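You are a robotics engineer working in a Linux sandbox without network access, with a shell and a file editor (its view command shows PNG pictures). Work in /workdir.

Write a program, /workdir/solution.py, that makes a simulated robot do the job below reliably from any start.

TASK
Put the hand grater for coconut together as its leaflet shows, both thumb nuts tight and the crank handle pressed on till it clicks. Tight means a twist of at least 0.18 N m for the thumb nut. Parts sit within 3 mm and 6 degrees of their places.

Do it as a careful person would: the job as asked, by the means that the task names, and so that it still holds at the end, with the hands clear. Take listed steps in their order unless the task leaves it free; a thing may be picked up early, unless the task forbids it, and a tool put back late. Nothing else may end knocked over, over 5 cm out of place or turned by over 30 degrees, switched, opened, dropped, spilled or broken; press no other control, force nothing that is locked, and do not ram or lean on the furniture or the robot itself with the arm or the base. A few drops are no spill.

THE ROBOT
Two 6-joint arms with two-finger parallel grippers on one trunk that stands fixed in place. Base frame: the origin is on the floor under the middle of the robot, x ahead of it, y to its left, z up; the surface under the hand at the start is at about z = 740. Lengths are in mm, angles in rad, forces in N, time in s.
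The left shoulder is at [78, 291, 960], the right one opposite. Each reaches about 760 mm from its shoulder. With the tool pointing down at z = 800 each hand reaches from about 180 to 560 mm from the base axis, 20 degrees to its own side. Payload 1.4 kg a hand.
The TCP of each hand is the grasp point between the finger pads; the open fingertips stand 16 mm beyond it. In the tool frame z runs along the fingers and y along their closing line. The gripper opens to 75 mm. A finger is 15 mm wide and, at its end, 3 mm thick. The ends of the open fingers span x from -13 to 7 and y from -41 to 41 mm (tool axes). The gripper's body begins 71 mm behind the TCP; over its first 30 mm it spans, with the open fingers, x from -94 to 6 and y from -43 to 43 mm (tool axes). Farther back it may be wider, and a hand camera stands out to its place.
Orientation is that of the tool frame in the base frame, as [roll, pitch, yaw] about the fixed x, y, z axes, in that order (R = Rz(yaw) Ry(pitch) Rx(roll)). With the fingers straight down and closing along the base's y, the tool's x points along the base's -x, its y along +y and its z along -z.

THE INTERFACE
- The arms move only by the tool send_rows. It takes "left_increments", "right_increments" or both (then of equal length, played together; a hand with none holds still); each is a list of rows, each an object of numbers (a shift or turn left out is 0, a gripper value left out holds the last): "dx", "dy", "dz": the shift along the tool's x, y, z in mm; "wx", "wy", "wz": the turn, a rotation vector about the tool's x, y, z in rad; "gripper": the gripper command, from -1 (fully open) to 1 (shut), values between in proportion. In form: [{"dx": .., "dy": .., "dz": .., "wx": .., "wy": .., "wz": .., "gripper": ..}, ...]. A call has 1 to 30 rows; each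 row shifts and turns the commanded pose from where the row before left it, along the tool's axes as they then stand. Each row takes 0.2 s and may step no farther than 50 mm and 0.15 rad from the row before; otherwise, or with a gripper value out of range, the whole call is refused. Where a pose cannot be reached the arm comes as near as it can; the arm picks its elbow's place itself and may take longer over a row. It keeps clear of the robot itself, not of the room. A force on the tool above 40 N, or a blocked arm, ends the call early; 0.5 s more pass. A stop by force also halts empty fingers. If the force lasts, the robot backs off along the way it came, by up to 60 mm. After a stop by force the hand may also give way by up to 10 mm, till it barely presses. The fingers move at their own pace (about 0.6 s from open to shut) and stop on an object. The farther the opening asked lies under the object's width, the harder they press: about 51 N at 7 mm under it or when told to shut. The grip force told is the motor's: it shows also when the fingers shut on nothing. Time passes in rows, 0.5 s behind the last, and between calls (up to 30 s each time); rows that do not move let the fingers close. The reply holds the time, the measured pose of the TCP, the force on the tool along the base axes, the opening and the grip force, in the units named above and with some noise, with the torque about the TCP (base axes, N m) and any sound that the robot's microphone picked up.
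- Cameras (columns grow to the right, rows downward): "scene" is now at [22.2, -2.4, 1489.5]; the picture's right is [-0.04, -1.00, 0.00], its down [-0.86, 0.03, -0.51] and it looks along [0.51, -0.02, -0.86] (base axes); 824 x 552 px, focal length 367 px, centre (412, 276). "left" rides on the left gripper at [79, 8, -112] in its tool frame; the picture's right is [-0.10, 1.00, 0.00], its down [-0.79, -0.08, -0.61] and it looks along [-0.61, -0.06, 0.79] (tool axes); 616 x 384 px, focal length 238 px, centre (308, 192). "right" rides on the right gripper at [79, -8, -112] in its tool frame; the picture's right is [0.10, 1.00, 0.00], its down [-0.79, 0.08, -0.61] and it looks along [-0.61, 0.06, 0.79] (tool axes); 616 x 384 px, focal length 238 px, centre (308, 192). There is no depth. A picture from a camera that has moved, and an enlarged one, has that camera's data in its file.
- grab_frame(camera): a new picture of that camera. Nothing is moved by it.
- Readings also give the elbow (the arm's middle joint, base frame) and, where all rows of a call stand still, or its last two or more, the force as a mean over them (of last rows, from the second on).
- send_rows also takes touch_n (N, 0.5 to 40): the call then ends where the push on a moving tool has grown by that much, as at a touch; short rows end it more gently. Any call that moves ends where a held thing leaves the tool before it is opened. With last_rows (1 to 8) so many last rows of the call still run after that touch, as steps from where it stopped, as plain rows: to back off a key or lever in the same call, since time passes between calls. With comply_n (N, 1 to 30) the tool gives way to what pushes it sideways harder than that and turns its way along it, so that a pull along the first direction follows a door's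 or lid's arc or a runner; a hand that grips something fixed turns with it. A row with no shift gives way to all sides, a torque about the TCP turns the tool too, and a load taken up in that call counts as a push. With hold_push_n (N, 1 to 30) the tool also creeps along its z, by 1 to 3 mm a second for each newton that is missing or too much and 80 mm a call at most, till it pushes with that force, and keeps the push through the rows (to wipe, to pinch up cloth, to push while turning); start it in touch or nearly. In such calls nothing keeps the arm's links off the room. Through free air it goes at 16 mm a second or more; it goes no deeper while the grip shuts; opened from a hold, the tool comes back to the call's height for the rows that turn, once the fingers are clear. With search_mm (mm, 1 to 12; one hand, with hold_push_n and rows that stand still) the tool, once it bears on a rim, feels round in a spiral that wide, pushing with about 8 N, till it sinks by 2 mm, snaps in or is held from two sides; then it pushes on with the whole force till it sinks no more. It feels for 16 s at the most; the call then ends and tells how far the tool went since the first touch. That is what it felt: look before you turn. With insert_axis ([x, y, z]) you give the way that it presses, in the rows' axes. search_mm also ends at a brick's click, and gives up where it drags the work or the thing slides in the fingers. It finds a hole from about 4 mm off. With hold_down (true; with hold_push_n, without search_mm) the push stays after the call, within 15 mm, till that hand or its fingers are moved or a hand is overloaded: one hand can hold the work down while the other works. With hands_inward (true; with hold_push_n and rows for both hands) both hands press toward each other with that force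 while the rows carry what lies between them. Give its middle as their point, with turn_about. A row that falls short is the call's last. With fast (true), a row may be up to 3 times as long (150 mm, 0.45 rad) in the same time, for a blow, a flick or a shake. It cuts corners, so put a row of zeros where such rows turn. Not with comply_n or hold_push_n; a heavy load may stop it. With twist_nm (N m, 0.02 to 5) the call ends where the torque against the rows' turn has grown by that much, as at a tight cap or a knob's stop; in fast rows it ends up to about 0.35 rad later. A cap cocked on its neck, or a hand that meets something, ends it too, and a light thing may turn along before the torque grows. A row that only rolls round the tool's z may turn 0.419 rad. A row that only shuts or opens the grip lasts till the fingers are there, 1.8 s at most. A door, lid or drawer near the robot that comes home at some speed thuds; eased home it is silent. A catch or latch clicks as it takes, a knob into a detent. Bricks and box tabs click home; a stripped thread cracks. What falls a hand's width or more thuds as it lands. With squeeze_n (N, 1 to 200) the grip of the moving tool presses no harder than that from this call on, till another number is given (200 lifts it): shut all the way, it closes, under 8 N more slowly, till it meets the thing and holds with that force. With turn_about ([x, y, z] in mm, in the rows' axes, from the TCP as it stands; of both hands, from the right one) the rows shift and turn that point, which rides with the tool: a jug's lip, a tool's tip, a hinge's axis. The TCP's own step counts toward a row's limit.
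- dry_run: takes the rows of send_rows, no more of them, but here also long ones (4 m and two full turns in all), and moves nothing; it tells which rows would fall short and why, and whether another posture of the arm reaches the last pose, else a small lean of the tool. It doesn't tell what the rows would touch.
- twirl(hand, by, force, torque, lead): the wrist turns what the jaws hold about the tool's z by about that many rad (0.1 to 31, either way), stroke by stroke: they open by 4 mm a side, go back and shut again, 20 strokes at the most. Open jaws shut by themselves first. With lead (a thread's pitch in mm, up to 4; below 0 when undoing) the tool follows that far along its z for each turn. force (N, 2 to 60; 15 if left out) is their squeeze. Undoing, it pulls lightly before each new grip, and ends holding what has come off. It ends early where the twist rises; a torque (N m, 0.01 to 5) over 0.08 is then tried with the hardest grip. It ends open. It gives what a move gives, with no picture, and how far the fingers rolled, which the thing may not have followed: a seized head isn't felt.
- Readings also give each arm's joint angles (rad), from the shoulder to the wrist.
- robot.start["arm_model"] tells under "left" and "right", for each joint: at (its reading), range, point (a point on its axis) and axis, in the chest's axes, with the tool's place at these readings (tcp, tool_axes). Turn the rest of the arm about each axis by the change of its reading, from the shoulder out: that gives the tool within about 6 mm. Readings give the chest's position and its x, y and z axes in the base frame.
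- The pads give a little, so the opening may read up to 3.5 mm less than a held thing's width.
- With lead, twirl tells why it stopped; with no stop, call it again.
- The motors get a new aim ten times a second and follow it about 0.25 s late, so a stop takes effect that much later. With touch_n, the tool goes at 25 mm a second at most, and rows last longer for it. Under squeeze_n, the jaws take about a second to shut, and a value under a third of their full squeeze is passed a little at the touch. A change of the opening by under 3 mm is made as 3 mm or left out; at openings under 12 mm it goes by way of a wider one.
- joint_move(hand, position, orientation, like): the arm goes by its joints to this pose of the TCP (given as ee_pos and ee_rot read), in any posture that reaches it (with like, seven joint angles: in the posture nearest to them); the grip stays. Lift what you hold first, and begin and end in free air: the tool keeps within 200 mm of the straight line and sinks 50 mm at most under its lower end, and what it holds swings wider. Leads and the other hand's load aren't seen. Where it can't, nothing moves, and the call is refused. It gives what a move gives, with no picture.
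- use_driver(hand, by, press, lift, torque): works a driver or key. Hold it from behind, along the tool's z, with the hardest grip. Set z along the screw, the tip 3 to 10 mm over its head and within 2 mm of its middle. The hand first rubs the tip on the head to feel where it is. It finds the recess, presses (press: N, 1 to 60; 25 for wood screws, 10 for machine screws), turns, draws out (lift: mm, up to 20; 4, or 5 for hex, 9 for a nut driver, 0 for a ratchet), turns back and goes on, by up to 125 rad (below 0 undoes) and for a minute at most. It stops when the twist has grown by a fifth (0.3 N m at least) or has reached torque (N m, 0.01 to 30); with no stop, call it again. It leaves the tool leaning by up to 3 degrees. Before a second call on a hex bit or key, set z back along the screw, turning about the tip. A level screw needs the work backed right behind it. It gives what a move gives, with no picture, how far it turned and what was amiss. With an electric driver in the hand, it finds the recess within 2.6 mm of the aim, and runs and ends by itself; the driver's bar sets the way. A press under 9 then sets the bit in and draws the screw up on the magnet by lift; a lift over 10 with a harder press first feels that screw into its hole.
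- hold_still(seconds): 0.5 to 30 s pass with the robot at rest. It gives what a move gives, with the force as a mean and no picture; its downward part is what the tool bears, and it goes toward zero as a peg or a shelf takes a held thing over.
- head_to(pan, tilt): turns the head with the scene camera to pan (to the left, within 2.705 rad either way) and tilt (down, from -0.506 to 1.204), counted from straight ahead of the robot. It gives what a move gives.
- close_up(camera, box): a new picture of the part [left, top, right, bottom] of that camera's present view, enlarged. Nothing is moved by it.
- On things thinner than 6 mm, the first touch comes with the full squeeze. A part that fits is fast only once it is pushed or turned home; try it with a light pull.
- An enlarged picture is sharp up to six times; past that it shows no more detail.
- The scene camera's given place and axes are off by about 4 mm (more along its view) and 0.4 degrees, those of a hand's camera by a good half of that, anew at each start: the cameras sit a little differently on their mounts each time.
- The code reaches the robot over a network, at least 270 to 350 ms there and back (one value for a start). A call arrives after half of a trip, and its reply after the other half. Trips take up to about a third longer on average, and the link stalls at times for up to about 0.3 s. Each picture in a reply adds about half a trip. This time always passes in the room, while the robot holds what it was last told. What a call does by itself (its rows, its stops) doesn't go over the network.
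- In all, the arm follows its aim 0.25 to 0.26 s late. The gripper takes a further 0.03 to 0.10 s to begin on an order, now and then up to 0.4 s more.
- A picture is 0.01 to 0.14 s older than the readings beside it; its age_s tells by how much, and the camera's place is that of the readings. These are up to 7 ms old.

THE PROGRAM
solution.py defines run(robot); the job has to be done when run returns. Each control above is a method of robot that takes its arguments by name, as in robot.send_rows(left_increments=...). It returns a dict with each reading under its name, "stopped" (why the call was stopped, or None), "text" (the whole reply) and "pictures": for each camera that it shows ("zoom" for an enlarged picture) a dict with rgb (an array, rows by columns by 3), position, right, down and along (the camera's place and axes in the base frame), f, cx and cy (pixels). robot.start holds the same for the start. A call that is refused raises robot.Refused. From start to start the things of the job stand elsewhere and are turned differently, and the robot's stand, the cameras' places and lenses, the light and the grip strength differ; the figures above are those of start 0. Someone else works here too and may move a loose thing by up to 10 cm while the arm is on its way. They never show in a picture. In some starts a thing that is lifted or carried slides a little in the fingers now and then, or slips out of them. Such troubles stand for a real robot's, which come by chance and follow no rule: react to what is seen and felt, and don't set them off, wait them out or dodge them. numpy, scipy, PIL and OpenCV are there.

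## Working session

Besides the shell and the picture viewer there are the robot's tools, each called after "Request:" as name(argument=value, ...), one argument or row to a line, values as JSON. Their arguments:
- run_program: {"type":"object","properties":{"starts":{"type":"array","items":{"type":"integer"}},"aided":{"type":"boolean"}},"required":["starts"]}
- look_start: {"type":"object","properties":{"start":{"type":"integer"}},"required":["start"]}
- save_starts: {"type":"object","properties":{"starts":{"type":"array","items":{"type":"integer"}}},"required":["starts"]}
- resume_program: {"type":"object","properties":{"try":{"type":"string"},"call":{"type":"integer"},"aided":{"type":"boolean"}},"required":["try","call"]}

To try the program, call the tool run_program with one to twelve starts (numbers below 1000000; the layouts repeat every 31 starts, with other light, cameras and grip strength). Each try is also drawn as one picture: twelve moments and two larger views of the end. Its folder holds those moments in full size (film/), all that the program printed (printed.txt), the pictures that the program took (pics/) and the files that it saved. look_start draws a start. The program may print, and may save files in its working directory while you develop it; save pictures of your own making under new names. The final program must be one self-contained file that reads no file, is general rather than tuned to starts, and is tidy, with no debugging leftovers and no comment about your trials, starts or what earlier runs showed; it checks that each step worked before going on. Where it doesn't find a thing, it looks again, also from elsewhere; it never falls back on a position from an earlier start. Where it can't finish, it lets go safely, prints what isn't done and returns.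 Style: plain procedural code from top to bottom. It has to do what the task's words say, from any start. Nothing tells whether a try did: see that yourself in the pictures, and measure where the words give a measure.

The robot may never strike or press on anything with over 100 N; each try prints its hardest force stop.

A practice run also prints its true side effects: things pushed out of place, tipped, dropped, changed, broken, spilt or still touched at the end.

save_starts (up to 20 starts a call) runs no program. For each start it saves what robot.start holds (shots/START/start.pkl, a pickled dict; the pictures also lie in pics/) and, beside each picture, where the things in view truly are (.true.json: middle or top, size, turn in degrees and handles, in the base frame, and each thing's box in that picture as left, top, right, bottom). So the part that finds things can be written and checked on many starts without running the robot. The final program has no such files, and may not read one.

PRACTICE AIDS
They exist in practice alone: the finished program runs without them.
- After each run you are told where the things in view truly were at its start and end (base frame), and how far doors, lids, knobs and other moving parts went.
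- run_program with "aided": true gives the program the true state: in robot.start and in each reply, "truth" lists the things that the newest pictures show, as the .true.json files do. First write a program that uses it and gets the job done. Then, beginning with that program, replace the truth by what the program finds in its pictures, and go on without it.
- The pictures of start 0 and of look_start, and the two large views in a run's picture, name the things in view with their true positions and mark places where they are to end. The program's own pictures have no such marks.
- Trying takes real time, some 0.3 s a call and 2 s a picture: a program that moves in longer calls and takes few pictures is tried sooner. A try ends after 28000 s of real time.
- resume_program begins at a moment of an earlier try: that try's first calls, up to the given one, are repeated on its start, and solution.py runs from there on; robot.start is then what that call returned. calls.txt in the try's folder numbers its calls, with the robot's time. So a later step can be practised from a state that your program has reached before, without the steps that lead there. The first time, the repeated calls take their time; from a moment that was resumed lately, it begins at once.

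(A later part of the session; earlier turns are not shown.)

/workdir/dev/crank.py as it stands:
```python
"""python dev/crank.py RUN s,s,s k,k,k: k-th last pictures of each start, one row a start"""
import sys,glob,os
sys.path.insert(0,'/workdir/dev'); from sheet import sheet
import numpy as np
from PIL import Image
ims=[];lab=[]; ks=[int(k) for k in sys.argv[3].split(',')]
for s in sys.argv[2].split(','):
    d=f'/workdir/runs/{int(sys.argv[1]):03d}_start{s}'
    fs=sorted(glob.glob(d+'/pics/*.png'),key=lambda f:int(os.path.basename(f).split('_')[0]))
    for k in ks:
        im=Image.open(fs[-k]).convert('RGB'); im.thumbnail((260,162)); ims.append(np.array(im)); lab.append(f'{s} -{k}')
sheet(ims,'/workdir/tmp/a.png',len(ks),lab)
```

Request:
run_program(
  starts=[249,250,251,252,253,254,255,256,257,258,259,260],
  aided=false,
)

```text
start 249: the program ran to its end; ended at 1317 s after 588 calls; force stops 0; side effects: none; picture: runs/059_start249/film.png
truly, at the start (base frame, mm): grater frame middle [503.0, 27.0, 812.0], turned -85.0 degrees; catch pan middle [311.0, 216.0, 758.0], turned -175.0 degrees; bearing block middle [276.0, 115.0, 762.0], turned -96.0 degrees; bearing block middle [257.0, -60.0, 762.0], turned 148.0 degrees; pinned roller middle [352.0, 36.0, 763.0], turned -177.0 degrees; feed hopper middle [521.0, 226.0, 765.0], turned 176.0 degrees; wooden pusher middle [522.0, -227.0, 781.0], turned 175.0 degrees; crank handle middle [274.0, -188.0, 753.0], turned 9.0 degrees; thumb nut middle [494.0, -138.0, 754.0], turned 133.0 degrees; thumb nut middle [389.0, -240.0, 754.0], turned -125.0 degrees; coconut milk brick middle [293.0, -370.0, 758.0], turned 2.0 degrees; pandan paste box middle [388.0, -365.0, 757.0],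 turned -87.0 degrees; shipping label middle [503.0, -360.0, 815.0], turned -90.0 degrees; flour box middle [313.0, -460.0, 760.0], turned 0.0 degrees; label feeder middle [529.0, -360.0, 777.0], turned -90.0 degrees
truly, at the end (base frame, mm): grater frame middle [412.0, -7.0, 812.0], turned -88.0 degrees; catch pan middle [411.0, -6.0, 776.0], turned 91.0 degrees; bearing block middle [414.0, -66.0, 844.0], turned 92.0 degrees; pinned roller middle [412.0, -19.0, 840.0], turned -178.0 degrees; feed hopper middle [411.0, -6.0, 893.0], turned 92.0 degrees; wooden pusher middle [410.0, -5.0, 915.0], turned -89.0 degrees; crank handle middle [416.0, -127.0, 813.0], turned 2.0 degrees; thumb nut middle [468.0, -65.0, 885.0], turned 150.0 degrees; thumb nut middle [355.0, 52.0, 885.0], turned -65.0 degrees; flour box middle [313.0, -460.0, 760.0], turned 0.0 degrees; coconut milk brick middle [293.0, -370.0, 758.0], turned 2.0 degrees; brown carton left bottom flap middle [293.0, -615.0, 749.0], turned to 0.0 degrees (shut 90.0, open 0.0); brown carton front bottom flap middle [289.0, -650.0, 742.0], turned to 0.0 degrees (shut 90.0, open 0.0); pandan paste box middle [388.0, -365.0, 757.0], turned -87.0 degrees; brown carton left wall middle [383.0, -615.0, 749.0], turned to 2.0 degrees (shut 90.0, open 0.0); brown carton middle [383.0, -650.0, 742.0], turned -90.0 degrees
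truly, parts that move: brown carton left bottom flap turns from 90 (shut) to 0 (open) degrees: 0 at the start, 0 to 0 on the way, 0 at the end; brown carton front bottom flap turns from 90 (shut) to 0 (open) degrees: 0 at the start, 0 to 0 on the way, 0 at the end; brown carton left wall turns from 90 (shut) to 0 (open) degrees: 2 at the start, 2 to 2 on the way, 2 at the end
block 2: the right arm stopped: stopped in row 6 (right hand): the held thing left the tool; the commanded pose is now the measured one
The grater is put together.

start 250: the program ran to its end; ended at 1382 s after 645 calls; force stops 0; side effects: none; picture: runs/059_start250/film.png
truly, at the start (base frame, mm): grater frame middle [545.0, 36.0, 812.0], turned 175.0 degrees; catch pan middle [365.0, 284.0, 758.0], turned -172.0 degrees; bearing block middle [422.0, 175.0, 762.0], turned 88.0 degrees; bearing block middle [312.0, 58.0, 762.0], turned 11.0 degrees; pinned roller middle [388.0, 56.0, 763.0], turned 180.0 degrees; feed hopper middle [563.0, 222.0, 765.0], turned -98.0 degrees; wooden pusher middle [465.0, -124.0, 781.0], turned 35.0 degrees; crank handle middle [340.0, -106.0, 753.0], turned 11.0 degrees; thumb nut middle [314.0, -34.0, 754.0], turned -9.0 degrees; thumb nut middle [442.0, -204.0, 754.0], turned -147.0 degrees; coconut milk brick middle [343.0, -320.0, 758.0], turned 2.0 degrees; pandan paste box middle [438.0, -315.0, 757.0], turned -87.0 degrees; shipping label middle [553.0, -310.0, 815.0], turned -90.0 degrees; flour box middle [363.0, -410.0, 760.0], turned 0.0 degrees; label feeder middle [579.0, -310.0, 777.0], turned -90.0 degrees
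truly, at the end (base frame, mm): grater frame middle [425.0, 45.0, 812.0], turned 171.0 degrees; catch pan middle [423.0, 45.0, 776.0], turned 171.0 degrees; bearing block middle [365.0, 55.0, 844.0], turned -9.0 degrees; pinned roller middle [437.0, 43.0, 840.0], turned -99.0 degrees; feed hopper middle [424.0, 45.0, 893.0], turned -9.0 degrees; wooden pusher middle [424.0, 45.0, 915.0], turned -8.0 degrees; crank handle middle [544.0, 30.0, 813.0], turned 81.0 degrees; thumb nut middle [492.0, 90.0, 885.0], turned 26.0 degrees; thumb nut middle [357.0, 0.0, 885.0], turned 176.0 degrees; flour box middle [363.0, -410.0, 760.0], turned 0.0 degrees; brown carton left bottom flap middle [343.0, -565.0, 749.0], turned to 0.0 degrees (shut 90.0, open 0.0); coconut milk brick middle [343.0, -320.0, 758.0], turned 2.0 degrees; brown carton front bottom flap middle [339.0, -600.0, 742.0], turned to 0.0 degrees (shut 90.0, open 0.0); brown carton left wall middle [433.0, -565.0, 749.0], turned to 2.0 degrees (shut 90.0, open 0.0); pandan paste box middle [438.0, -315.0, 757.0], turned -87.0 degrees; brown carton back bottom flap middle [339.0, -770.0, 752.0], turned to 0.0 degrees (shut 90.0, open 0.0)
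truly, parts that move: brown carton left bottom flap turns from 90 (shut) to 0 (open) degrees: 0 at the start, 0 to 0 on the way, 0 at the end; brown carton front bottom flap turns from 90 (shut) to 0 (open) degrees: 0 at the start, 0 to 0 on the way, 0 at the end; brown carton left wall turns from 90 (shut) to 0 (open) degrees: 2 at the start, 2 to 2 on the way, 2 at the end; brown carton back bottom flap turns from 90 (shut) to 0 (open) degrees: 0 at the start, 0 to 0 on the way, 0 at the end
frame: the right arm stopped: stopped in row 12 (right hand): the held thing left the tool; the commanded pose is now the measured one
The grater is put together.

start 251: the program ran to its end; ended at 1371 s after 631 calls; force stops 0; side effects: none; picture: runs/059_start251/film.png
truly, at the start (base frame, mm): grater frame middle [599.0, -131.0, 812.0], turned 79.0 degrees; catch pan middle [415.0, 130.0, 758.0], turned 93.0 degrees; bearing block middle [345.0, -2.0, 762.0], turned -52.0 degrees; bearing block middle [471.0, -221.0, 762.0], turned 177.0 degrees; pinned roller middle [423.0, -70.0, 763.0], turned 176.0 degrees; feed hopper middle [582.0, 74.0, 765.0], turned -95.0 degrees; wooden pusher middle [402.0, -371.0, 781.0], turned 171.0 degrees; crank handle middle [391.0, -274.0, 753.0], turned 0.0 degrees; thumb nut middle [364.0, -202.0, 754.0], turned -143.0 degrees; thumb nut middle [587.0, -362.0, 754.0], turned 88.0 degrees; coconut milk brick middle [393.0, -470.0, 758.0], turned 2.0 degrees; pandan paste box middle [488.0, -465.0, 757.0], turned -87.0 degrees; flour box middle [413.0, -560.0, 760.0], turned 0.0 degrees; shipping label middle [603.0, -460.0, 815.0], turned -90.0 degrees
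truly, at the end (base frame, mm): grater frame middle [498.0, -187.0, 812.0], turned 80.0 degrees; catch pan middle [499.0, -186.0, 776.0], turned 82.0 degrees; bearing block middle [487.0, -246.0, 844.0], turned -100.0 degrees; bearing block middle [508.0, -127.0, 844.0], turned -100.0 degrees; pinned roller middle [495.0, -200.0, 840.0], turned 170.0 degrees; feed hopper middle [498.0, -187.0, 893.0], turned -100.0 degrees; wooden pusher middle [497.0, -185.0, 915.0], turned -100.0 degrees; crank handle middle [477.0, -306.0, 813.0], turned -9.0 degrees; thumb nut middle [453.0, -119.0, 885.0], turned -158.0 degrees; thumb nut middle [542.0, -256.0, 885.0], turned -119.0 degrees; coconut milk brick middle [393.0, -470.0, 758.0], turned 2.0 degrees; flour box middle [413.0, -560.0, 760.0], turned 0.0 degrees; pandan paste box middle [488.0, -465.0, 757.0], turned -87.0 degrees; brown carton left bottom flap middle [393.0, -715.0, 749.0], turned to 0.0 degrees (shut 90.0, open 0.0); brown carton front bottom flap middle [389.0, -750.0, 742.0], turned to 0.0 degrees (shut 90.0, open 0.0); shipping label middle [603.0, -460.0, 815.0], turned -90.0 degrees
truly, parts that move: brown carton left bottom flap turns from 90 (shut) to 0 (open) degrees: 0 at the start, 0 to 0 on the way, 0 at the end; brown carton front bottom flap turns from 90 (shut) to 0 (open) degrees: 0 at the start, 0 to 0 on the way, 0 at the end; brown carton left wall turns from 90 (shut) to 0 (open) degrees: 2 at the start, 2 to 2 on the way, 2 at the end
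pusher: the right camera does not find the pusher
The grater is put together.

start 252: the program ran to its end; ended at 1242 s after 603 calls; force stops 0; side effects: none; picture: runs/059_start252/film.png
truly, at the start (base frame, mm): grater frame middle [551.0, -235.0, 812.0], turned -90.0 degrees; catch pan middle [345.0, -13.0, 758.0], turned 84.0 degrees; bearing block middle [302.0, -106.0, 762.0], turned 96.0 degrees; bearing block middle [350.0, -297.0, 762.0], turned -176.0 degrees; pinned roller middle [415.0, -227.0, 763.0], turned -176.0 degrees; feed hopper middle [538.0, -32.0, 765.0], turned -172.0 degrees; wooden pusher middle [463.0, -446.0, 781.0], turned -94.0 degrees; crank handle middle [366.0, -415.0, 753.0], turned -1.0 degrees; thumb nut middle [325.0, -168.0, 754.0], turned 88.0 degrees; thumb nut middle [334.0, -519.0, 754.0], turned 137.0 degrees; coconut milk brick middle [343.0, -620.0, 758.0], turned 2.0 degrees; pandan paste box middle [438.0, -615.0, 757.0], turned -87.0 degrees
truly, at the end (base frame, mm): grater frame middle [488.0, -224.0, 812.0], turned -83.0 degrees; catch pan middle [490.0, -224.0, 776.0], turned 97.0 degrees; bearing block middle [497.0, -284.0, 844.0], turned 98.0 degrees; pinned roller middle [490.0, -237.0, 840.0], turned -172.0 degrees; feed hopper middle [488.0, -224.0, 893.0], turned -83.0 degrees; wooden pusher middle [488.0, -224.0, 915.0], turned 97.0 degrees; crank handle middle [505.0, -343.0, 813.0], turned 8.0 degrees; thumb nut middle [426.0, -172.0, 885.0], turned 125.0 degrees; thumb nut middle [551.0, -276.0, 885.0], turned 81.0 degrees; coconut milk brick middle [343.0, -620.0, 758.0], turned 2.0 degrees; pandan paste box middle [438.0, -615.0, 757.0], turned -87.0 degrees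; flour box middle [363.0, -710.0, 760.0], turned 0.0 degrees; shipping label middle [553.0, -610.0, 815.0], turned -90.0 degrees
truly, parts that move: brown carton left bottom flap turns from 90 (shut) to 0 (open) degrees: 0 at the start, 0 to 0 on the way, 0 at the end
roller: the right arm stopped: stopped in row 4 (right hand): the held thing left the tool; the commanded pose is now the measured one
nut 2: the right arm stopped: stopped in row 3 (right hand): the held thing left the tool; the commanded pose is now the measured one
The grater is put together.

start 253: the program ran to its end; ended at 1620 s after 778 calls; force stops 0; side effects: grater bearing0 on the floor; picture: runs/059_start253/film.png
truly, at the start (base frame, mm): grater frame middle [534.0, -2.0, 812.0], turned -98.0 degrees; catch pan middle [352.0, 279.0, 758.0], turned -90.0 degrees; bearing block middle [294.0, 158.0, 762.0], turned 2.0 degrees; bearing block middle [297.0, 78.0, 762.0], turned -101.0 degrees; pinned roller middle [394.0, 70.0, 763.0], turned -180.0 degrees; feed hopper middle [569.0, 247.0, 765.0], turned -89.0 degrees; wooden pusher middle [610.0, -165.0, 781.0], turned -84.0 degrees; crank handle middle [415.0, -207.0, 753.0], turned -20.0 degrees; thumb nut middle [462.0, 175.0, 754.0], turned -105.0 degrees; thumb nut middle [360.0, -103.0, 754.0], turned 7.0 degrees; coconut milk brick middle [343.0, -320.0, 758.0], turned 2.0 degrees; pandan paste box middle [438.0, -315.0, 757.0], turned -87.0 degrees; shipping label middle [553.0, -310.0, 815.0], turned -90.0 degrees; flour box middle [363.0, -410.0, 760.0], turned 0.0 degrees; label feeder middle [579.0, -310.0, 777.0], turned -90.0 degrees
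truly, at the end (base frame, mm): grater frame middle [534.0, -2.0, 812.0], turned -98.0 degrees; catch pan middle [533.0, -1.0, 776.0], turned -98.0 degrees; bearing block middle [526.0, -61.0, 844.0], turned -98.0 degrees; pinned roller middle [394.0, 70.0, 763.0], turned -180.0 degrees; feed hopper middle [569.0, 247.0, 765.0], turned -89.0 degrees; wooden pusher middle [610.0, -165.0, 781.0], turned -84.0 degrees; crank handle middle [415.0, -207.0, 753.0], turned -20.0 degrees; thumb nut middle [462.0, 175.0, 754.0], turned -105.0 degrees; flour box middle [363.0, -410.0, 760.0], turned 0.0 degrees; brown carton left bottom flap middle [343.0, -565.0, 749.0], turned to 0.0 degrees (shut 90.0, open 0.0); coconut milk brick middle [343.0, -320.0, 758.0], turned 2.0 degrees; brown carton front bottom flap middle [339.0, -600.0, 742.0], turned to 0.0 degrees (shut 90.0, open 0.0); brown carton left wall middle [433.0, -565.0, 749.0], turned to 2.0 degrees (shut 90.0, open 0.0); pandan paste box middle [438.0, -315.0, 757.0], turned -87.0 degrees; brown carton middle [433.0, -600.0, 742.0], turned -90.0 degrees; brown carton back bottom flap middle [339.0, -770.0, 752.0], turned to 0.0 degrees (shut 90.0, open 0.0)
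truly, parts that move: brown carton left bottom flap turns from 90 (shut) to 0 (open) degrees: 0 at the start, 0 to 0 on the way, 0 at the end; brown carton front bottom flap turns from 90 (shut) to 0 (open) degrees: 0 at the start, 0 to 0 on the way, 0 at the end; brown carton left wall turns from 90 (shut) to 0 (open) degrees: 2 at the start, 2 to 2 on the way, 2 at the end; brown carton back bottom flap turns from 90 (shut) to 0 (open) degrees: 0 at the start, 0 to 0 on the way, 0 at the end; brown carton left top flap turns from 90 (shut) to 0 (open) degrees: 0 at the start, 0 to 0 on the way, 0 at the end
block 1: the left arm stopped: stopped in row 3 (left hand): the held thing left the tool; the commanded pose is now the measured one
block 2: the left arm stopped: stopped in row 5 (left hand): the held thing left the tool; the commanded pose is now the measured one
block 2: the block 2 cannot be found
block 2: the block 2 cannot be found
block 2: the block 2 cannot be found
block 2: the block 2 cannot be found
block 2: the block 2 cannot be found
block 2: the block 2 cannot be found
block 2: the block 2 cannot be found
the block 2 could not be fitted
Not done: block 2, frame, roller, hopper, nut 1, nut 2, crank, pusher

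start 254: the program ran to its end; ended at 2117 s after 982 calls; force stops 0; side effects: none; picture: runs/059_start254/film.png
truly, at the start (base frame, mm): grater frame middle [547.0, 63.0, 812.0], turned -87.0 degrees; catch pan middle [362.0, 291.0, 758.0], turned 175.0 degrees; bearing block middle [330.0, 179.0, 762.0], turned -108.0 degrees; bearing block middle [323.0, 30.0, 762.0], turned -72.0 degrees; pinned roller middle [405.0, 39.0, 763.0], turned 176.0 degrees; feed hopper middle [543.0, 265.0, 765.0], turned -90.0 degrees; wooden pusher middle [491.0, -121.0, 781.0], turned -119.0 degrees; crank handle middle [314.0, -127.0, 753.0], turned -1.0 degrees; thumb nut middle [406.0, -122.0, 754.0], turned -63.0 degrees; thumb nut middle [480.0, -222.0, 754.0], turned 14.0 degrees; coconut milk brick middle [343.0, -320.0, 758.0], turned 2.0 degrees; pandan paste box middle [438.0, -315.0, 757.0], turned -87.0 degrees; shipping label middle [553.0, -310.0, 815.0], turned -90.0 degrees; flour box middle [363.0, -410.0, 760.0], turned 0.0 degrees; label feeder middle [579.0, -310.0, 777.0], turned -90.0 degrees
truly, at the end (base frame, mm): grater frame middle [393.0, 49.0, 812.0], turned -93.0 degrees; catch pan middle [394.0, 48.0, 776.0], turned 87.0 degrees; bearing block middle [391.0, -12.0, 844.0], turned 87.0 degrees; bearing block middle [397.0, 109.0, 844.0], turned -93.0 degrees; pinned roller middle [393.0, 36.0, 840.0], turned -3.0 degrees; feed hopper middle [393.0, 50.0, 893.0], turned -93.0 degrees; wooden pusher middle [392.0, 50.0, 915.0], turned -93.0 degrees; thumb nut middle [341.0, 111.0, 885.0], turned -79.0 degrees; thumb nut middle [446.0, -14.0, 885.0], turned 44.0 degrees; flour box middle [363.0, -410.0, 760.0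], turned 0.0 degrees; brown carton left bottom flap middle [343.0, -565.0, 749.0], turned to 0.0 degrees (shut 90.0, open 0.0); coconut milk brick middle [343.0, -320.0, 758.0], turned 2.0 degrees; brown carton front bottom flap middle [339.0, -600.0, 742.0], turned to 0.0 degrees (shut 90.0, open 0.0); brown carton left wall middle [433.0, -565.0, 749.0], turned to 2.0 degrees (shut 90.0, open 0.0); brown carton middle [433.0, -600.0, 742.0], turned -90.0 degrees; pandan paste box middle [438.0, -315.0, 757.0], turned -87.0 degrees
truly, parts that move: brown carton left bottom flap turns from 90 (shut) to 0 (open) degrees: 0 at the start, 0 to 0 on the way, 0 at the end; brown carton front bottom flap turns from 90 (shut) to 0 (open) degrees: 0 at the start, 0 to 0 on the way, 0 at the end; brown carton left wall turns from 90 (shut) to 0 (open) degrees: 2 at the start, 2 to 2 on the way, 2 at the end; brown carton left top flap turns from 90 (shut) to 0 (open) degrees: 0 at the start, 0 to 0 on the way, 0 at the end; brown carton back wall turns from 90 (shut) to 0 (open) degrees: 178 at the start, 178 to 178 on the way, 178 at the end; door lever turns from 0 (shut) to 40 (open) degrees: -0 at the start, -0 to -0 on the way, -0 at the end
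block 1: the block 1 does not go in
block 2: the left arm stopped: stopped in row 16 (left hand): the held thing left the tool; the commanded pose is now the measured one
roller: the left camera does not find the roller
roller: the left arm stopped: stopped in row 1 (left hand): the held thing left the tool; the commanded pose is now the measured one
nut 1: the right camera does not find the nut 1
nut 1: the right arm stopped: stopped in row 1 (right hand): the held thing left the tool; the commanded pose is now the measured one
nut 1: the left arm stopped: stopped in row 7 (left hand): the held thing left the tool; the commanded pose is now the measured one
The grater is put together.

start 255: the program ran to its end; ended at 1609 s after 754 calls; force stops 0; side effects: none; picture: runs/059_start255/film.png
truly, at the start (base frame, mm): grater frame middle [627.0, 98.0, 812.0], turned -39.0 degrees; catch pan middle [264.0, 152.0, 758.0], turned -40.0 degrees; bearing block middle [355.0, 106.0, 762.0], turned -23.0 degrees; bearing block middle [319.0, 30.0, 762.0], turned -33.0 degrees; pinned roller middle [480.0, 22.0, 763.0], turned -141.0 degrees; feed hopper middle [456.0, 229.0, 765.0], turned -45.0 degrees; wooden pusher middle [672.0, -107.0, 781.0], turned -146.0 degrees; crank handle middle [594.0, -167.0, 753.0], turned 42.0 degrees; thumb nut middle [408.0, -4.0, 754.0], turned 132.0 degrees; thumb nut middle [482.0, -121.0, 754.0], turned 41.0 degrees
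truly, at the end (base frame, mm): grater frame middle [434.0, 113.0, 812.0], turned -49.0 degrees; catch pan middle [434.0, 114.0, 776.0], turned -49.0 degrees; bearing block middle [474.0, 68.0, 844.0], turned -49.0 degrees; pinned roller middle [443.0, 104.0, 840.0], turned -139.0 degrees; feed hopper middle [433.0, 114.0, 893.0], turned -49.0 degrees; wooden pusher middle [432.0, 114.0, 915.0], turned -48.0 degrees; crank handle middle [510.0, 20.0, 813.0], turned -139.0 degrees; thumb nut middle [515.0, 104.0, 885.0], turned 17.0 degrees; thumb nut middle [353.0, 122.0, 885.0], turned 66.0 degrees; door lever middle [467.0, 766.0, 1021.0], turned to -0.0 degrees (shut 0.0, open 40.0)
truly, parts that move: door lever turns from 0 (shut) to 40 (open) degrees: -0 at the start, -0 to -0 on the way, -0 at the end; light switch rocker turns from -7 (shut) to 7 (open) degrees: 7 at the start, 7 to 7 on the way, 7 at the end
hopper: the left arm stopped: stopped in row 5 (left hand): the held thing left the tool; the commanded pose is now the measured one
nut 2: the left camera does not find the nut 2
The grater is put together.

start 256: the program ran to its end; ended at 1403 s after 654 calls; force stops 0; side effects: none; picture: runs/059_start256/film.png
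truly, at the start (base frame, mm): grater frame middle [573.0, 10.0, 812.0], turned -90.0 degrees; catch pan middle [409.0, 219.0, 758.0], turned 80.0 degrees; bearing block middle [341.0, 117.0, 762.0], turned 17.0 degrees; bearing block middle [370.0, 52.0, 762.0], turned 56.0 degrees; pinned roller middle [444.0, 20.0, 763.0], turned -180.0 degrees; feed hopper middle [593.0, 218.0, 765.0], turned 89.0 degrees; wooden pusher middle [505.0, -148.0, 781.0], turned -80.0 degrees; crank handle middle [385.0, -171.0, 753.0], turned 0.0 degrees; thumb nut middle [353.0, -98.0, 754.0], turned 0.0 degrees; thumb nut middle [472.0, -268.0, 754.0], turned 99.0 degrees; coconut milk brick middle [393.0, -370.0, 758.0], turned 2.0 degrees; pandan paste box middle [488.0, -365.0, 757.0], turned -87.0 degrees; shipping label middle [603.0, -360.0, 815.0], turned -90.0 degrees; flour box middle [413.0, -460.0, 760.0], turned 0.0 degrees
truly, at the end (base frame, mm): grater frame middle [471.0, -90.0, 812.0], turned -89.0 degrees; catch pan middle [471.0, -91.0, 776.0], turned 92.0 degrees; bearing block middle [470.0, -30.0, 844.0], turned 91.0 degrees; bearing block middle [473.0, -151.0, 844.0], turned 91.0 degrees; pinned roller middle [472.0, -103.0, 840.0], turned -179.0 degrees; feed hopper middle [472.0, -91.0, 893.0], turned 91.0 degrees; wooden pusher middle [471.0, -91.0, 915.0], turned -89.0 degrees; crank handle middle [475.0, -211.0, 813.0], turned 2.0 degrees; thumb nut middle [415.0, -32.0, 885.0], turned -78.0 degrees; thumb nut middle [528.0, -149.0, 885.0], turned 112.0 degrees; flour box middle [413.0, -460.0, 760.0], turned 0.0 degrees; coconut milk brick middle [393.0, -370.0, 758.0], turned 2.0 degrees; brown carton left bottom flap middle [393.0, -615.0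, 749.0], turned to 0.0 degrees (shut 90.0, open 0.0); brown carton front bottom flap middle [389.0, -650.0, 742.0], turned to 0.0 degrees (shut 90.0, open 0.0); pandan paste box middle [488.0, -365.0, 757.0], turned -87.0 degrees; brown carton left wall middle [483.0, -615.0, 749.0], turned to 2.0 degrees (shut 90.0, open 0.0)
truly, parts that move: brown carton left bottom flap turns from 90 (shut) to 0 (open) degrees: 0 at the start, 0 to 0 on the way, 0 at the end; brown carton front bottom flap turns from 90 (shut) to 0 (open) degrees: 0 at the start, 0 to 0 on the way, 0 at the end; brown carton left wall turns from 90 (shut) to 0 (open) degrees: 2 at the start, 2 to 2 on the way, 2 at the end; brown carton left top flap turns from 90 (shut) to 0 (open) degrees: 0 at the start, 0 to 0 on the way, 0 at the end
The grater is put together.

start 257: the program ran to its end; ended at 1212 s after 532 calls; force stops 0; side effects: none; picture: runs/059_start257/film.png
truly, at the start (base frame, mm): grater frame middle [494.0, -94.0, 812.0], turned -100.0 degrees; catch pan middle [338.0, 222.0, 758.0], turned -89.0 degrees; bearing block middle [247.0, 129.0, 762.0], turned 28.0 degrees; bearing block middle [261.0, -42.0, 762.0], turned -161.0 degrees; pinned roller middle [338.0, 50.0, 763.0], turned 171.0 degrees; feed hopper middle [513.0, 147.0, 765.0], turned 70.0 degrees; wooden pusher middle [325.0, -267.0, 781.0], turned -4.0 degrees; crank handle middle [274.0, -177.0, 753.0], turned -4.0 degrees; thumb nut middle [360.0, -139.0, 754.0], turned -140.0 degrees; thumb nut middle [468.0, -267.0, 754.0], turned 69.0 degrees; coconut milk brick middle [293.0, -370.0, 758.0], turned 2.0 degrees; pandan paste box middle [388.0, -365.0, 757.0],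 turned -87.0 degrees; shipping label middle [503.0, -360.0, 815.0], turned -90.0 degrees; flour box middle [313.0, -460.0, 760.0], turned 0.0 degrees; label feeder middle [529.0, -360.0, 777.0], turned -90.0 degrees; brown carton left bottom flap middle [293.0, -615.0, 749.0], turned to 0.0 degrees (shut 90.0, open 0.0)
truly, at the end (base frame, mm): grater frame middle [494.0, -94.0, 812.0], turned -100.0 degrees; catch pan middle [493.0, -94.0, 776.0], turned -101.0 degrees; bearing block middle [504.0, -34.0, 844.0], turned -100.0 degrees; bearing block middle [483.0, -153.0, 844.0], turned 80.0 degrees; pinned roller middle [491.0, -106.0, 840.0], turned 170.0 degrees; feed hopper middle [493.0, -93.0, 893.0], turned 80.0 degrees; wooden pusher middle [493.0, -92.0, 915.0], turned 80.0 degrees; crank handle middle [473.0, -212.0, 813.0], turned -10.0 degrees; thumb nut middle [450.0, -25.0, 885.0], turned -153.0 degrees; thumb nut middle [537.0, -162.0, 885.0], turned 114.0 degrees; flour box middle [313.0, -460.0, 760.0], turned 0.0 degrees; coconut milk brick middle [293.0, -370.0, 758.0], turned 2.0 degrees; brown carton left bottom flap middle [293.0, -615.0, 749.0], turned to 0.0 degrees (shut 90.0, open 0.0); pandan paste box middle [388.0, -365.0, 757.0], turned -87.0 degrees; brown carton front bottom flap middle [289.0, -650.0, 742.0], turned to 0.0 degrees (shut 90.0, open 0.0); brown carton left wall middle [383.0, -615.0, 749.0], turned to 2.0 degrees (shut 90.0, open 0.0)
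truly, parts that move: brown carton left bottom flap turns from 90 (shut) to 0 (open) degrees: 0 at the start, 0 to 0 on the way, 0 at the end; brown carton front bottom flap turns from 90 (shut) to 0 (open) degrees: 0 at the start, 0 to 0 on the way, 0 at the end; brown carton left wall turns from 90 (shut) to 0 (open) degrees: 2 at the start, 2 to 2 on the way, 2 at the end; brown carton left top flap turns from 90 (shut) to 0 (open) degrees: 0 at the start, 0 to 0 on the way, 0 at the end
pan: the left camera does not find the pan
The grater is put together.

start 258: the program ran to its end; ended at 1214 s after 552 calls; force stops 0; side effects: none; picture: runs/059_start258/film.png
truly, at the start (base frame, mm): grater frame middle [480.0, 383.0, 812.0], turned -48.0 degrees; catch pan middle [177.0, 438.0, 758.0], turned -36.0 degrees; bearing block middle [210.0, 308.0, 762.0], turned -63.0 degrees; bearing block middle [315.0, 164.0, 762.0], turned 134.0 degrees; pinned roller middle [345.0, 305.0, 763.0], turned -141.0 degrees; feed hopper middle [344.0, 526.0, 765.0], turned -140.0 degrees; wooden pusher middle [523.0, 196.0, 781.0], turned -42.0 degrees; crank handle middle [410.0, 125.0, 753.0], turned 22.0 degrees; thumb nut middle [489.0, 74.0, 754.0], turned -6.0 degrees; thumb nut middle [560.0, 77.0, 754.0], turned 131.0 degrees; coconut milk brick middle [575.0, -19.0, 758.0], turned 47.0 degrees; grater leaflet middle [623.0, 544.0, 873.0], turned -45.0 degrees; pandan paste box middle [639.0, 52.0, 757.0], turned -42.0 degrees; flour box middle [653.0, -69.0, 760.0], turned 45.0 degrees
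truly, at the end (base frame, mm): grater frame middle [480.0, 382.0, 812.0], turned -47.0 degrees; catch pan middle [479.0, 382.0, 776.0], turned 132.0 degrees; bearing block middle [439.0, 427.0, 844.0], turned 133.0 degrees; pinned roller middle [489.0, 373.0, 840.0], turned -137.0 degrees; feed hopper middle [479.0, 381.0, 893.0], turned 133.0 degrees; wooden pusher middle [479.0, 380.0, 915.0], turned -47.0 degrees; crank handle middle [559.0, 292.0, 813.0], turned -137.0 degrees; thumb nut middle [561.0, 375.0, 885.0], turned 7.0 degrees; thumb nut middle [399.0, 389.0, 885.0], turned 139.0 degrees
truly, parts that move: brown carton left bottom flap turns from 90 (shut) to 0 (open) degrees: 0 at the start, 0 to 0 on the way, 0 at the end; brown carton front bottom flap turns from 90 (shut) to 0 (open) degrees: 0 at the start, 0 to 0 on the way, 0 at the end; brown carton left wall turns from 90 (shut) to 0 (open) degrees: 2 at the start, 2 to 2 on the way, 2 at the end
hopper: the left camera does not find the hopper
The grater is put together.

start 259: the program ran to its end; ended at 1312 s after 589 calls; force stops 0; side effects: none; picture: runs/059_start259/film.png
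truly, at the start (base frame, mm): grater frame middle [555.0, 57.0, 812.0], turned -92.0 degrees; catch pan middle [356.0, 252.0, 758.0], turned -104.0 degrees; bearing block middle [320.0, -10.0, 762.0], turned 32.0 degrees; bearing block middle [305.0, 87.0, 762.0], turned -131.0 degrees; pinned roller middle [402.0, 62.0, 763.0], turned -175.0 degrees; feed hopper middle [560.0, 258.0, 765.0], turned -94.0 degrees; wooden pusher middle [608.0, -140.0, 781.0], turned -115.0 degrees; crank handle middle [326.0, -102.0, 753.0], turned -8.0 degrees; thumb nut middle [524.0, -144.0, 754.0], turned -103.0 degrees; thumb nut middle [344.0, -188.0, 754.0], turned -74.0 degrees; coconut milk brick middle [343.0, -320.0, 758.0], turned 2.0 degrees; pandan paste box middle [438.0, -315.0, 757.0], turned -87.0 degrees; shipping label middle [553.0, -310.0, 815.0], turned -90.0 degrees; flour box middle [363.0, -410.0, 760.0], turned 0.0 degrees; label feeder middle [579.0, -310.0, 777.0], turned -90.0 degrees
truly, at the end (base frame, mm): grater frame middle [390.0, 49.0, 812.0], turned -100.0 degrees; catch pan middle [389.0, 49.0, 776.0], turned 78.0 degrees; bearing block middle [400.0, 109.0, 844.0], turned 80.0 degrees; bearing block middle [379.0, -11.0, 844.0], turned 80.0 degrees; pinned roller middle [387.0, 36.0, 840.0], turned 170.0 degrees; feed hopper middle [391.0, 50.0, 893.0], turned -100.0 degrees; wooden pusher middle [390.0, 50.0, 915.0], turned -101.0 degrees; crank handle middle [369.0, -70.0, 813.0], turned -10.0 degrees; thumb nut middle [346.0, 118.0, 885.0], turned -112.0 degrees; thumb nut middle [433.0, -20.0, 885.0], turned -158.0 degrees; flour box middle [363.0, -410.0, 760.0], turned 0.0 degrees; brown carton left bottom flap middle [343.0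, -565.0, 749.0], turned to 0.0 degrees (shut 90.0, open 0.0); brown carton front bottom flap middle [339.0, -600.0, 742.0], turned to 0.0 degrees (shut 90.0, open 0.0); coconut milk brick middle [343.0, -320.0, 758.0], turned 2.0 degrees; brown carton left wall middle [433.0, -565.0, 749.0], turned to 2.0 degrees (shut 90.0, open 0.0); brown carton middle [433.0, -600.0, 742.0], turned -90.0 degrees
truly, parts that move: brown carton left bottom flap turns from 90 (shut) to 0 (open) degrees: 0 at the start, 0 to 0 on the way, 0 at the end; brown carton front bottom flap turns from 90 (shut) to 0 (open) degrees: 0 at the start, 0 to 0 on the way, 0 at the end; brown carton left wall turns from 90 (shut) to 0 (open) degrees: 2 at the start, 2 to 2 on the way, 2 at the end
nut 1: the right arm stopped: stopped in row 2 (right hand): the held thing left the tool; the commanded pose is now the measured one
The grater is put together.

start 260: the program ran to its end; ended at 1360 s after 660 calls; force stops 0; side effects: none; picture: runs/059_start260/film.png
truly, at the start (base frame, mm): grater frame middle [573.0, 410.0, 812.0], turned -90.0 degrees; catch pan middle [399.0, 627.0, 758.0], turned -90.0 degrees; bearing block middle [356.0, 414.0, 762.0], turned -144.0 degrees; bearing block middle [337.0, 301.0, 762.0], turned -93.0 degrees; pinned roller middle [429.0, 447.0, 763.0], turned 180.0 degrees; feed hopper middle [575.0, 621.0, 765.0], turned -92.0 degrees; wooden pusher middle [504.0, 143.0, 781.0], turned -153.0 degrees; crank handle middle [393.0, 217.0, 753.0], turned -8.0 degrees; thumb nut middle [631.0, 238.0, 754.0], turned -72.0 degrees; thumb nut middle [474.0, 259.0, 754.0], turned -92.0 degrees; coconut milk brick middle [393.0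, 30.0, 758.0], turned 2.0 degrees; flour box middle [413.0, -60.0, 760.0], turned 0.0 degrees; pandan paste box middle [488.0, 35.0, 757.0], turned -87.0 degrees; brown carton left bottom flap middle [393.0, -215.0, 749.0], turned to 0.0 degrees (shut 90.0, open 0.0); shipping label middle [603.0, 40.0, 815.0], turned -90.0 degrees; brown carton front bottom flap middle [389.0, -250.0, 742.0], turned to 0.0 degrees (shut 90.0, open 0.0)
truly, at the end (base frame, mm): grater frame middle [481.0, 420.0, 812.0], turned -83.0 degrees; catch pan middle [481.0, 420.0, 776.0], turned 96.0 degrees; bearing block middle [474.0, 481.0, 844.0], turned 97.0 degrees; bearing block middle [488.0, 361.0, 844.0], turned -83.0 degrees; pinned roller middle [482.0, 407.0, 840.0], turned -173.0 degrees; feed hopper middle [480.0, 420.0, 893.0], turned -83.0 degrees; wooden pusher middle [481.0, 421.0, 915.0], turned 96.0 degrees; crank handle middle [496.0, 301.0, 813.0], turned 7.0 degrees; thumb nut middle [419.0, 474.0, 885.0], turned -70.0 degrees; thumb nut middle [543.0, 367.0, 885.0], turned -131.0 degrees; brown carton back bottom flap middle [389.0, -420.0, 752.0], turned to 0.0 degrees (shut 90.0, open 0.0); brown carton right bottom flap middle [393.0, -455.0, 745.0], turned to -0.0 degrees (shut 90.0, open 0.0); brown carton back wall middle [483.0, -420.0, 752.0], turned to 178.0 degrees (shut 90.0, open 0.0); brown carton front bottom flap middle [389.0, -250.0, 742.0], turned to 0.0 degrees (shut 90.0, open 0.0); brown carton left bottom flap middle [393.0, -215.0, 749.0], turned to 0.0 degrees (shut 90.0, open 0.0)
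truly, parts that move: brown carton left bottom flap turns from 90 (shut) to 0 (open) degrees: 0 at the start, 0 to 0 on the way, 0 at the end; brown carton front bottom flap turns from 90 (shut) to 0 (open) degrees: 0 at the start, 0 to 0 on the way, 0 at the end; brown carton back bottom flap turns from 90 (shut) to 0 (open) degrees: 0 at the start, 0 to 0 on the way, 0 at the end; brown carton back wall turns from 90 (shut) to 0 (open) degrees: 178 at the start, 178 to 178 on the way, 178 at the end; brown carton left wall turns from 90 (shut) to 0 (open) degrees: 2 at the start, 2 to 2 on the way, 2 at the end; brown carton left top flap turns from 90 (shut) to 0 (open) degrees: 0 at the start, 0 to 0 on the way, 0 at the end; brown carton back top flap turns from 90 (shut) to 0 (open) degrees: 0 at the start, 0 to 0 on the way, 0 at the end; brown carton front top flap turns from 90 (shut) to 0 (open) degrees: 0 at the start, 0 to 0 on the way, 0 at the end
parts: the pan cannot be found
pan: the left camera does not find the pan
The grater is put together.
```

```bash
cd /workdir; python dev/crank.py 59 254 18,16,14,12,11,10; cp tmp/a.png tmp/b.png; grep -n "held thing left" runs/059_start253/calls.txt | cut -c1-220; head -3 runs/059_start253/calls.txt | cut -c1-200; ls runs/059_start253/pics | head -5
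```

```text
1 3.3 s send_rows
2 4.8 s send_rows
3 6.1 s hold_still
000_left.json
000_left.png
000_right.json
000_right.png
000_scene.json
```

View /workdir/tmp/b.png

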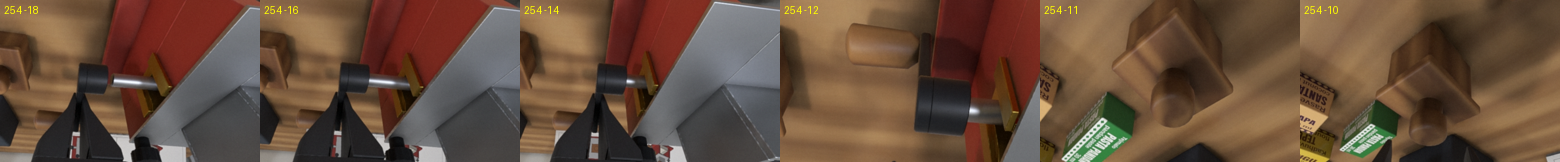

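View /workdir/runs/059_start253/film.png

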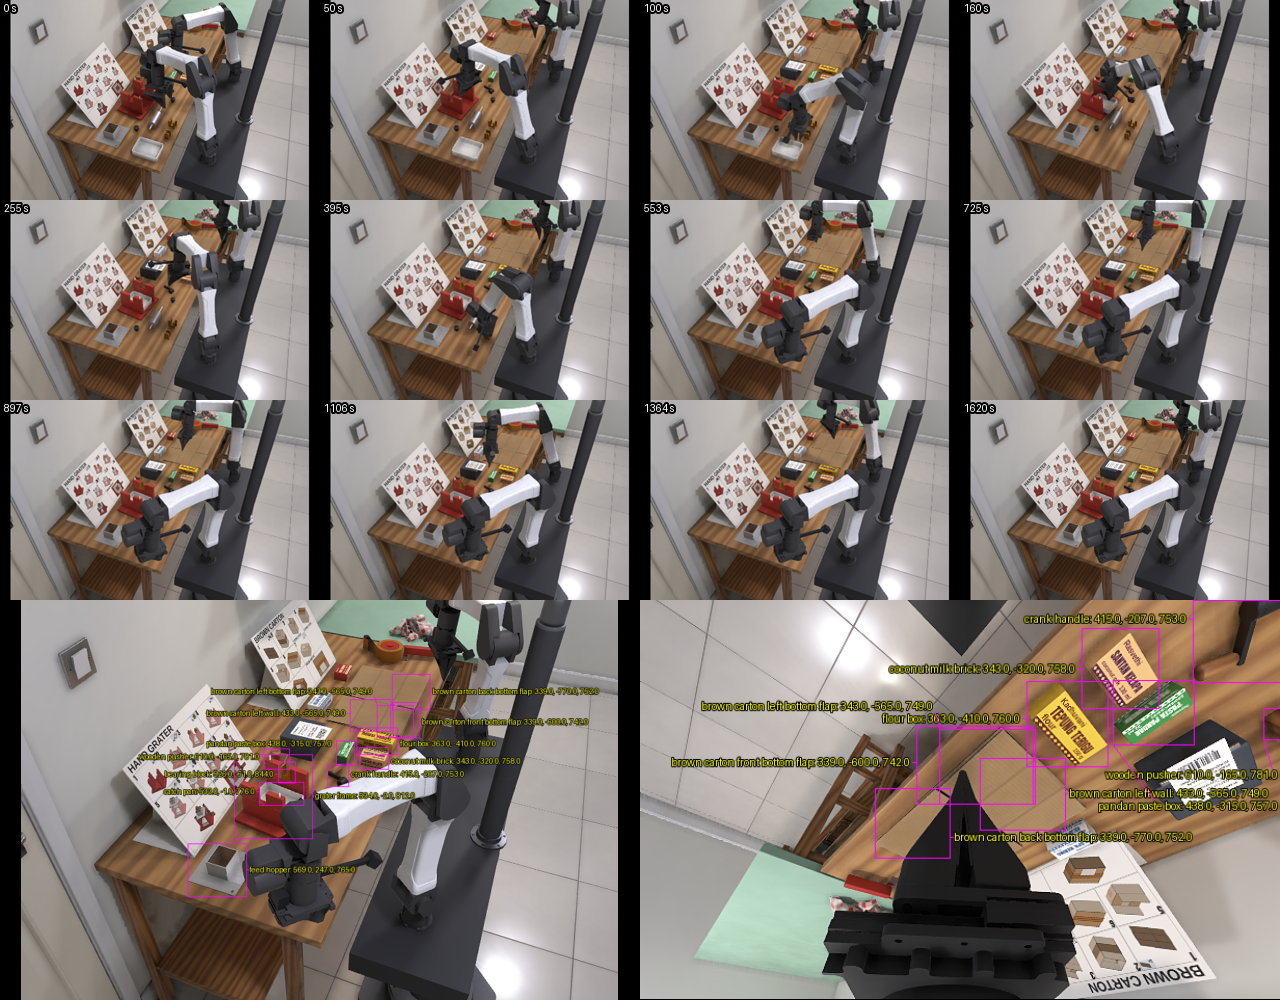

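```bash
cd /workdir && cat src/m7_handle.py | sed -n 1,170p; ls runs/059_start253; awk '$2>380 && $2<450' runs/059_start253/calls.txt | tr '\n' ';' | cut -c1-1500; ls runs/059_start253/pics | wc -l
```

```text
# ---------------------------------------------------------------- picking up and letting go

EMPTY = 1.  # shut fingers read less than this opening


def park(hand):
    """Draw a hand back to its own side."""
    side = 1 if hand == 'left' else -1
    goal = ARM_BASE[hand] @ chain([side * .9, -.1, 1.75, 1.4, 0, 0])
    if gap(tool(hand), goal)[0] > 60:
        travel(hand, goal)


def clear_of(name, T, width):
    """How far back from the tool pose T, at which they hold a part, the fingers are clear of it."""
    body = [(now.parts[name].shape, where(name))]
    return next((back for back in range(20, 60, 4) if hand_room(backed(T, back), max(width - 4, 0), body) > 8), 60)


def room_behind(hand, T, opening, things, least, wanted):
    """How far the hand can draw straight back from T: as far as is wanted if there is room, and no less than least."""
    return next((back for back in np.arange(wanted, least, -4.)
                 if hand_room(backed(T, back), opening, things) > 5 and joint_room(hand, backed(T, back)) > .02), least)


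def reach_for(hand, name, grip):
    """Bring the open fingers round a part; before they come near it, look and correct till they are in line."""
    def ahead(back):
        return backed(where(name) @ grip.T, back)

    mouth = clear_of(name, ahead(0), grip.width)
    far = room_behind(hand, ahead(0), grip.opening, obstacles([name]), AHEAD, mouth + 10)
    back = mouth = min(mouth, far)
    park(other(hand))
    set_fingers(hand, grip.opening)
    now.failed.append((hand, ahead(0)))
    if hover(hand, ahead(far)):
        must_see(hand, name)
    approach(hand, ahead(far))
    must_see(hand, name)
    for _ in range(5):
        ease_in_air(hand, ahead(back))
        must_see(hand, name)
        off = untwist(inv(tool(hand)) @ ahead(mouth))
        say('reach', mouth, off[:3], off[3:] / DEG)
        back = mouth + 20 * touching(hand)
        if back == mouth and abs(off[1]) < (grip.opening - grip.width) / 6 and norm(off[:3]) < 6:
            break
    if back == mouth:
        ease(hand, ahead(0), step=12., shake=.6)
    if touching(hand) and gap(tool(hand), ahead(0))[0] > 7:
        raise Trouble(f'the {hand} hand meets something on its way to the {name}')


def pick(hand, name, grip):
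    reach_for(hand, name, grip)
    T = twist(untwist(inv(tool(hand)) @ where(name) @ grip.T) * (1, 0, 1, 0, 1, 0)) @ inv(grip.T)
    set_grip(hand, 0, squeeze_n=200)
    if not max(grip.width - 4.5, EMPTY) < opening_of(hand) < grip.width + 3:
        raise Trouble(f'the fingers did not close well on the {name}')
    now.grip[hand], now.picked_at[hand], now.bare_sag[hand] = grip, tool(hand), Bag(**vars(now.sag[hand]))
    note(name, hand, T, grip_spread(T, 1.5, .035))
    under_platform = off_platform(apply(where(name), now.parts[name].shape.dots) + UP * 35).min() < 6
    now.way_back[hand] = now.lifted_to[hand] = shifted(tool(hand), (90, 0, 12) if under_platform else UP * 35)
    if under_platform:
        slide(hand, shifted(tool(hand), UP * 12), step=8.)
    slide(hand, now.way_back[hand], step=15.)
    must_see(hand, name)
    now.failed.pop()


def let_go(hand, on):
    """Stop pushing, open the fingers and draw back; the part is then noted on the table or the frame."""
    name, T = held_by(hand), tool(hand)
    note(name, on, inv(where(on)) @ where(name), spread(1.5, .03))
    back = room_behind(hand, T, now.grip[hand].loose, obstacles([name]), 34, clear_of(name, T, now.grip[hand].width))
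    now.way_back[hand] = backed(T, back)
    slide(hand, T)
    set_grip(hand, now.grip[hand].loose)
    now.sag[hand] = now.bare_sag[hand]
    slide(hand, now.way_back.pop(hand), step=10.)


def aim(hand, goal, shift=0):
    """The tool's pose that brings its part to the goal, which is told on the frame or the table."""
    return shifted(where(goal.on) @ goal.pose, shift) @ inv(relative(held_by(hand)))


def miss(name, goal):
    """Where a part is, in the axes of its goal's carrier: its shift from the goal and its turn."""
    T = inv(where(goal.on)) @ where(name)
    return T[:3, 3] - goal.pose[:3, 3], rotvec(T[:3, :3] @ goal.pose[:3, :3].T)


def put_down(hand, goal):
    """Set the held part down on the table."""
    name = held_by(hand)
    approach(hand, aim(hand, goal, goal.above))
    look(hand, name)
    ease_in_air(hand, aim(hand, goal, UP * 8), step=12.)
    look(hand, name)
    ease(hand, aim(hand, goal), -UP * 2.5, step=6.)
    look(hand, name)
    let_go(hand, 'table')
    T = shifted(goal.pose, (where(name)[:3, 3] - goal.pose[:3, 3]) * (1, 1, 0))
    note(name, 'table', T, flat_spread(T, 60, .3))
    absorb(slope(lambda: inv(tool(hand)) @ where(name), [hand, name]), inv(spread(2.5, .04)), np.zeros(6))


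def move(name, plan):
    """Take a part to another place on the table. One that is let go leaning tips over there."""
    say('MOVE', name, plan.hand, round(plan.cost, 2), untwist(plan.grip.T), level(plan.goal.T))
    if held_by(plan.hand) != name:
        pick(plan.hand, name, plan.grip)
    put_down(plan.hand, plan.goal)
    if rot(lies_as(name).rest)[2] @ plan.goal.T[2, :3] < .98:
        search_anew(name)
    else:
        must_see(plan.hand, name)


def shove(name, plan):
    """Push a part along the table with shut fingers."""
    say('SHOVE', name, plan.hand, round(plan.cost, 1), plan.shift, untwist(where(name) @ plan.T))
    hand = plan.hand
    park(other(hand))
    set_fingers(hand, 0)
    now.failed.append((hand, where(name) @ plan.T))
    approach(hand, backed(where(name) @ plan.T, AHEAD))
    look(hand, name)
    start = where(name) @ plan.T
    ease_in_air(hand, start, step=12.)
    now.lost.add(name)
    slide(hand, shifted(start, plan.shift), unit(plan.shift) * 2, step=5.)
    slide(hand, start, step=15.)
    slide(hand, now.way_back.pop(hand))
    now.lost.remove(name)
    search_anew(name)


def cells_near(P, mm):
    return norm(CELL_MIDDLES[..., :2] - P[:2], axis=-1) < mm


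def make_way(name, planner):
    """Where the planner finds nothing for a part: move another that is in the way, allow narrower margins, or shove it."""
    for blocker in [n for n, part in now.parts.items() if part.on == 'table' and n not in (name, 'frame')]:
        part, home = now.parts[blocker], now.parts[blocker].pose
        part.pose = shifted(home, (2000, 0, 0))
        helps = planner()
        part.pose = home
        keep_clear = cells_near(where(blocker)[:3, 3], 70) | cells_near(where(name)[:3, 3], 130)
        plan = helps and set_down_plan(blocker, spots(blocker, keep_clear))
        if plan:
            return move(blocker, plan)
    near = cells_near(where(name)[:3, 3], 130) | cells_near(where('frame')[:3, 3], 230)
    now.ground = np.where(near, cv2.erode(now.ground, np.ones((3, 3))), now.ground)
    now.daring = min(now.daring + .2, 1)
    if now.daring > .5 and now.parts[name].on == 'table' and name != 'frame' and (plan := shove_plan(name)):
        now.daring = .2
        shove(name, plan)


def move_aside(name, keep_clear):
    """Take a part off these cells."""
    def planner():
        return set_down_plan(name, spots(name, keep_clear))

    plan = planner()
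    if not plan:
calls.txt
film
film.png
pics
printed.txt
solution.py
221 381.3 s send_rows;222 381.7 s close_up;223 383.5 s send_rows;224 383.8 s close_up;225 386.9 s send_rows;226 387.2 s close_up;227 390.1 s send_rows;228 390.5 s close_up;229 394.0 s send_rows;230 395.3 s send_rows;231 396.7 s hold_still;232 398.2 s send_rows;233 398.6 s close_up;234 400.9 s send_rows;235 402.6 s hold_still;236 405.1 s send_rows;237 405.4 s grab_frame;238 408.1 s send_rows;239 408.5 s grab_frame;240 410.2 s close_up;241 410.8 s close_up;242 411.4 s close_up;243 412.1 s close_up;244 412.7 s close_up;245 417.7 s send_rows;246 418.1 s grab_frame;247 422.7 s send_rows;248 423.1 s grab_frame;249 426.0 s send_rows;250 426.3 s grab_frame;251 430.0 s send_rows;252 430.4 s grab_frame;253 436.2 s send_rows;254 436.6 s grab_frame;255 443.2 s send_rows;256 443.6 s grab_frame;257 446.9 s send_rows;258 448.3 s send_rows;259 449.6 s hold_still;
842
```

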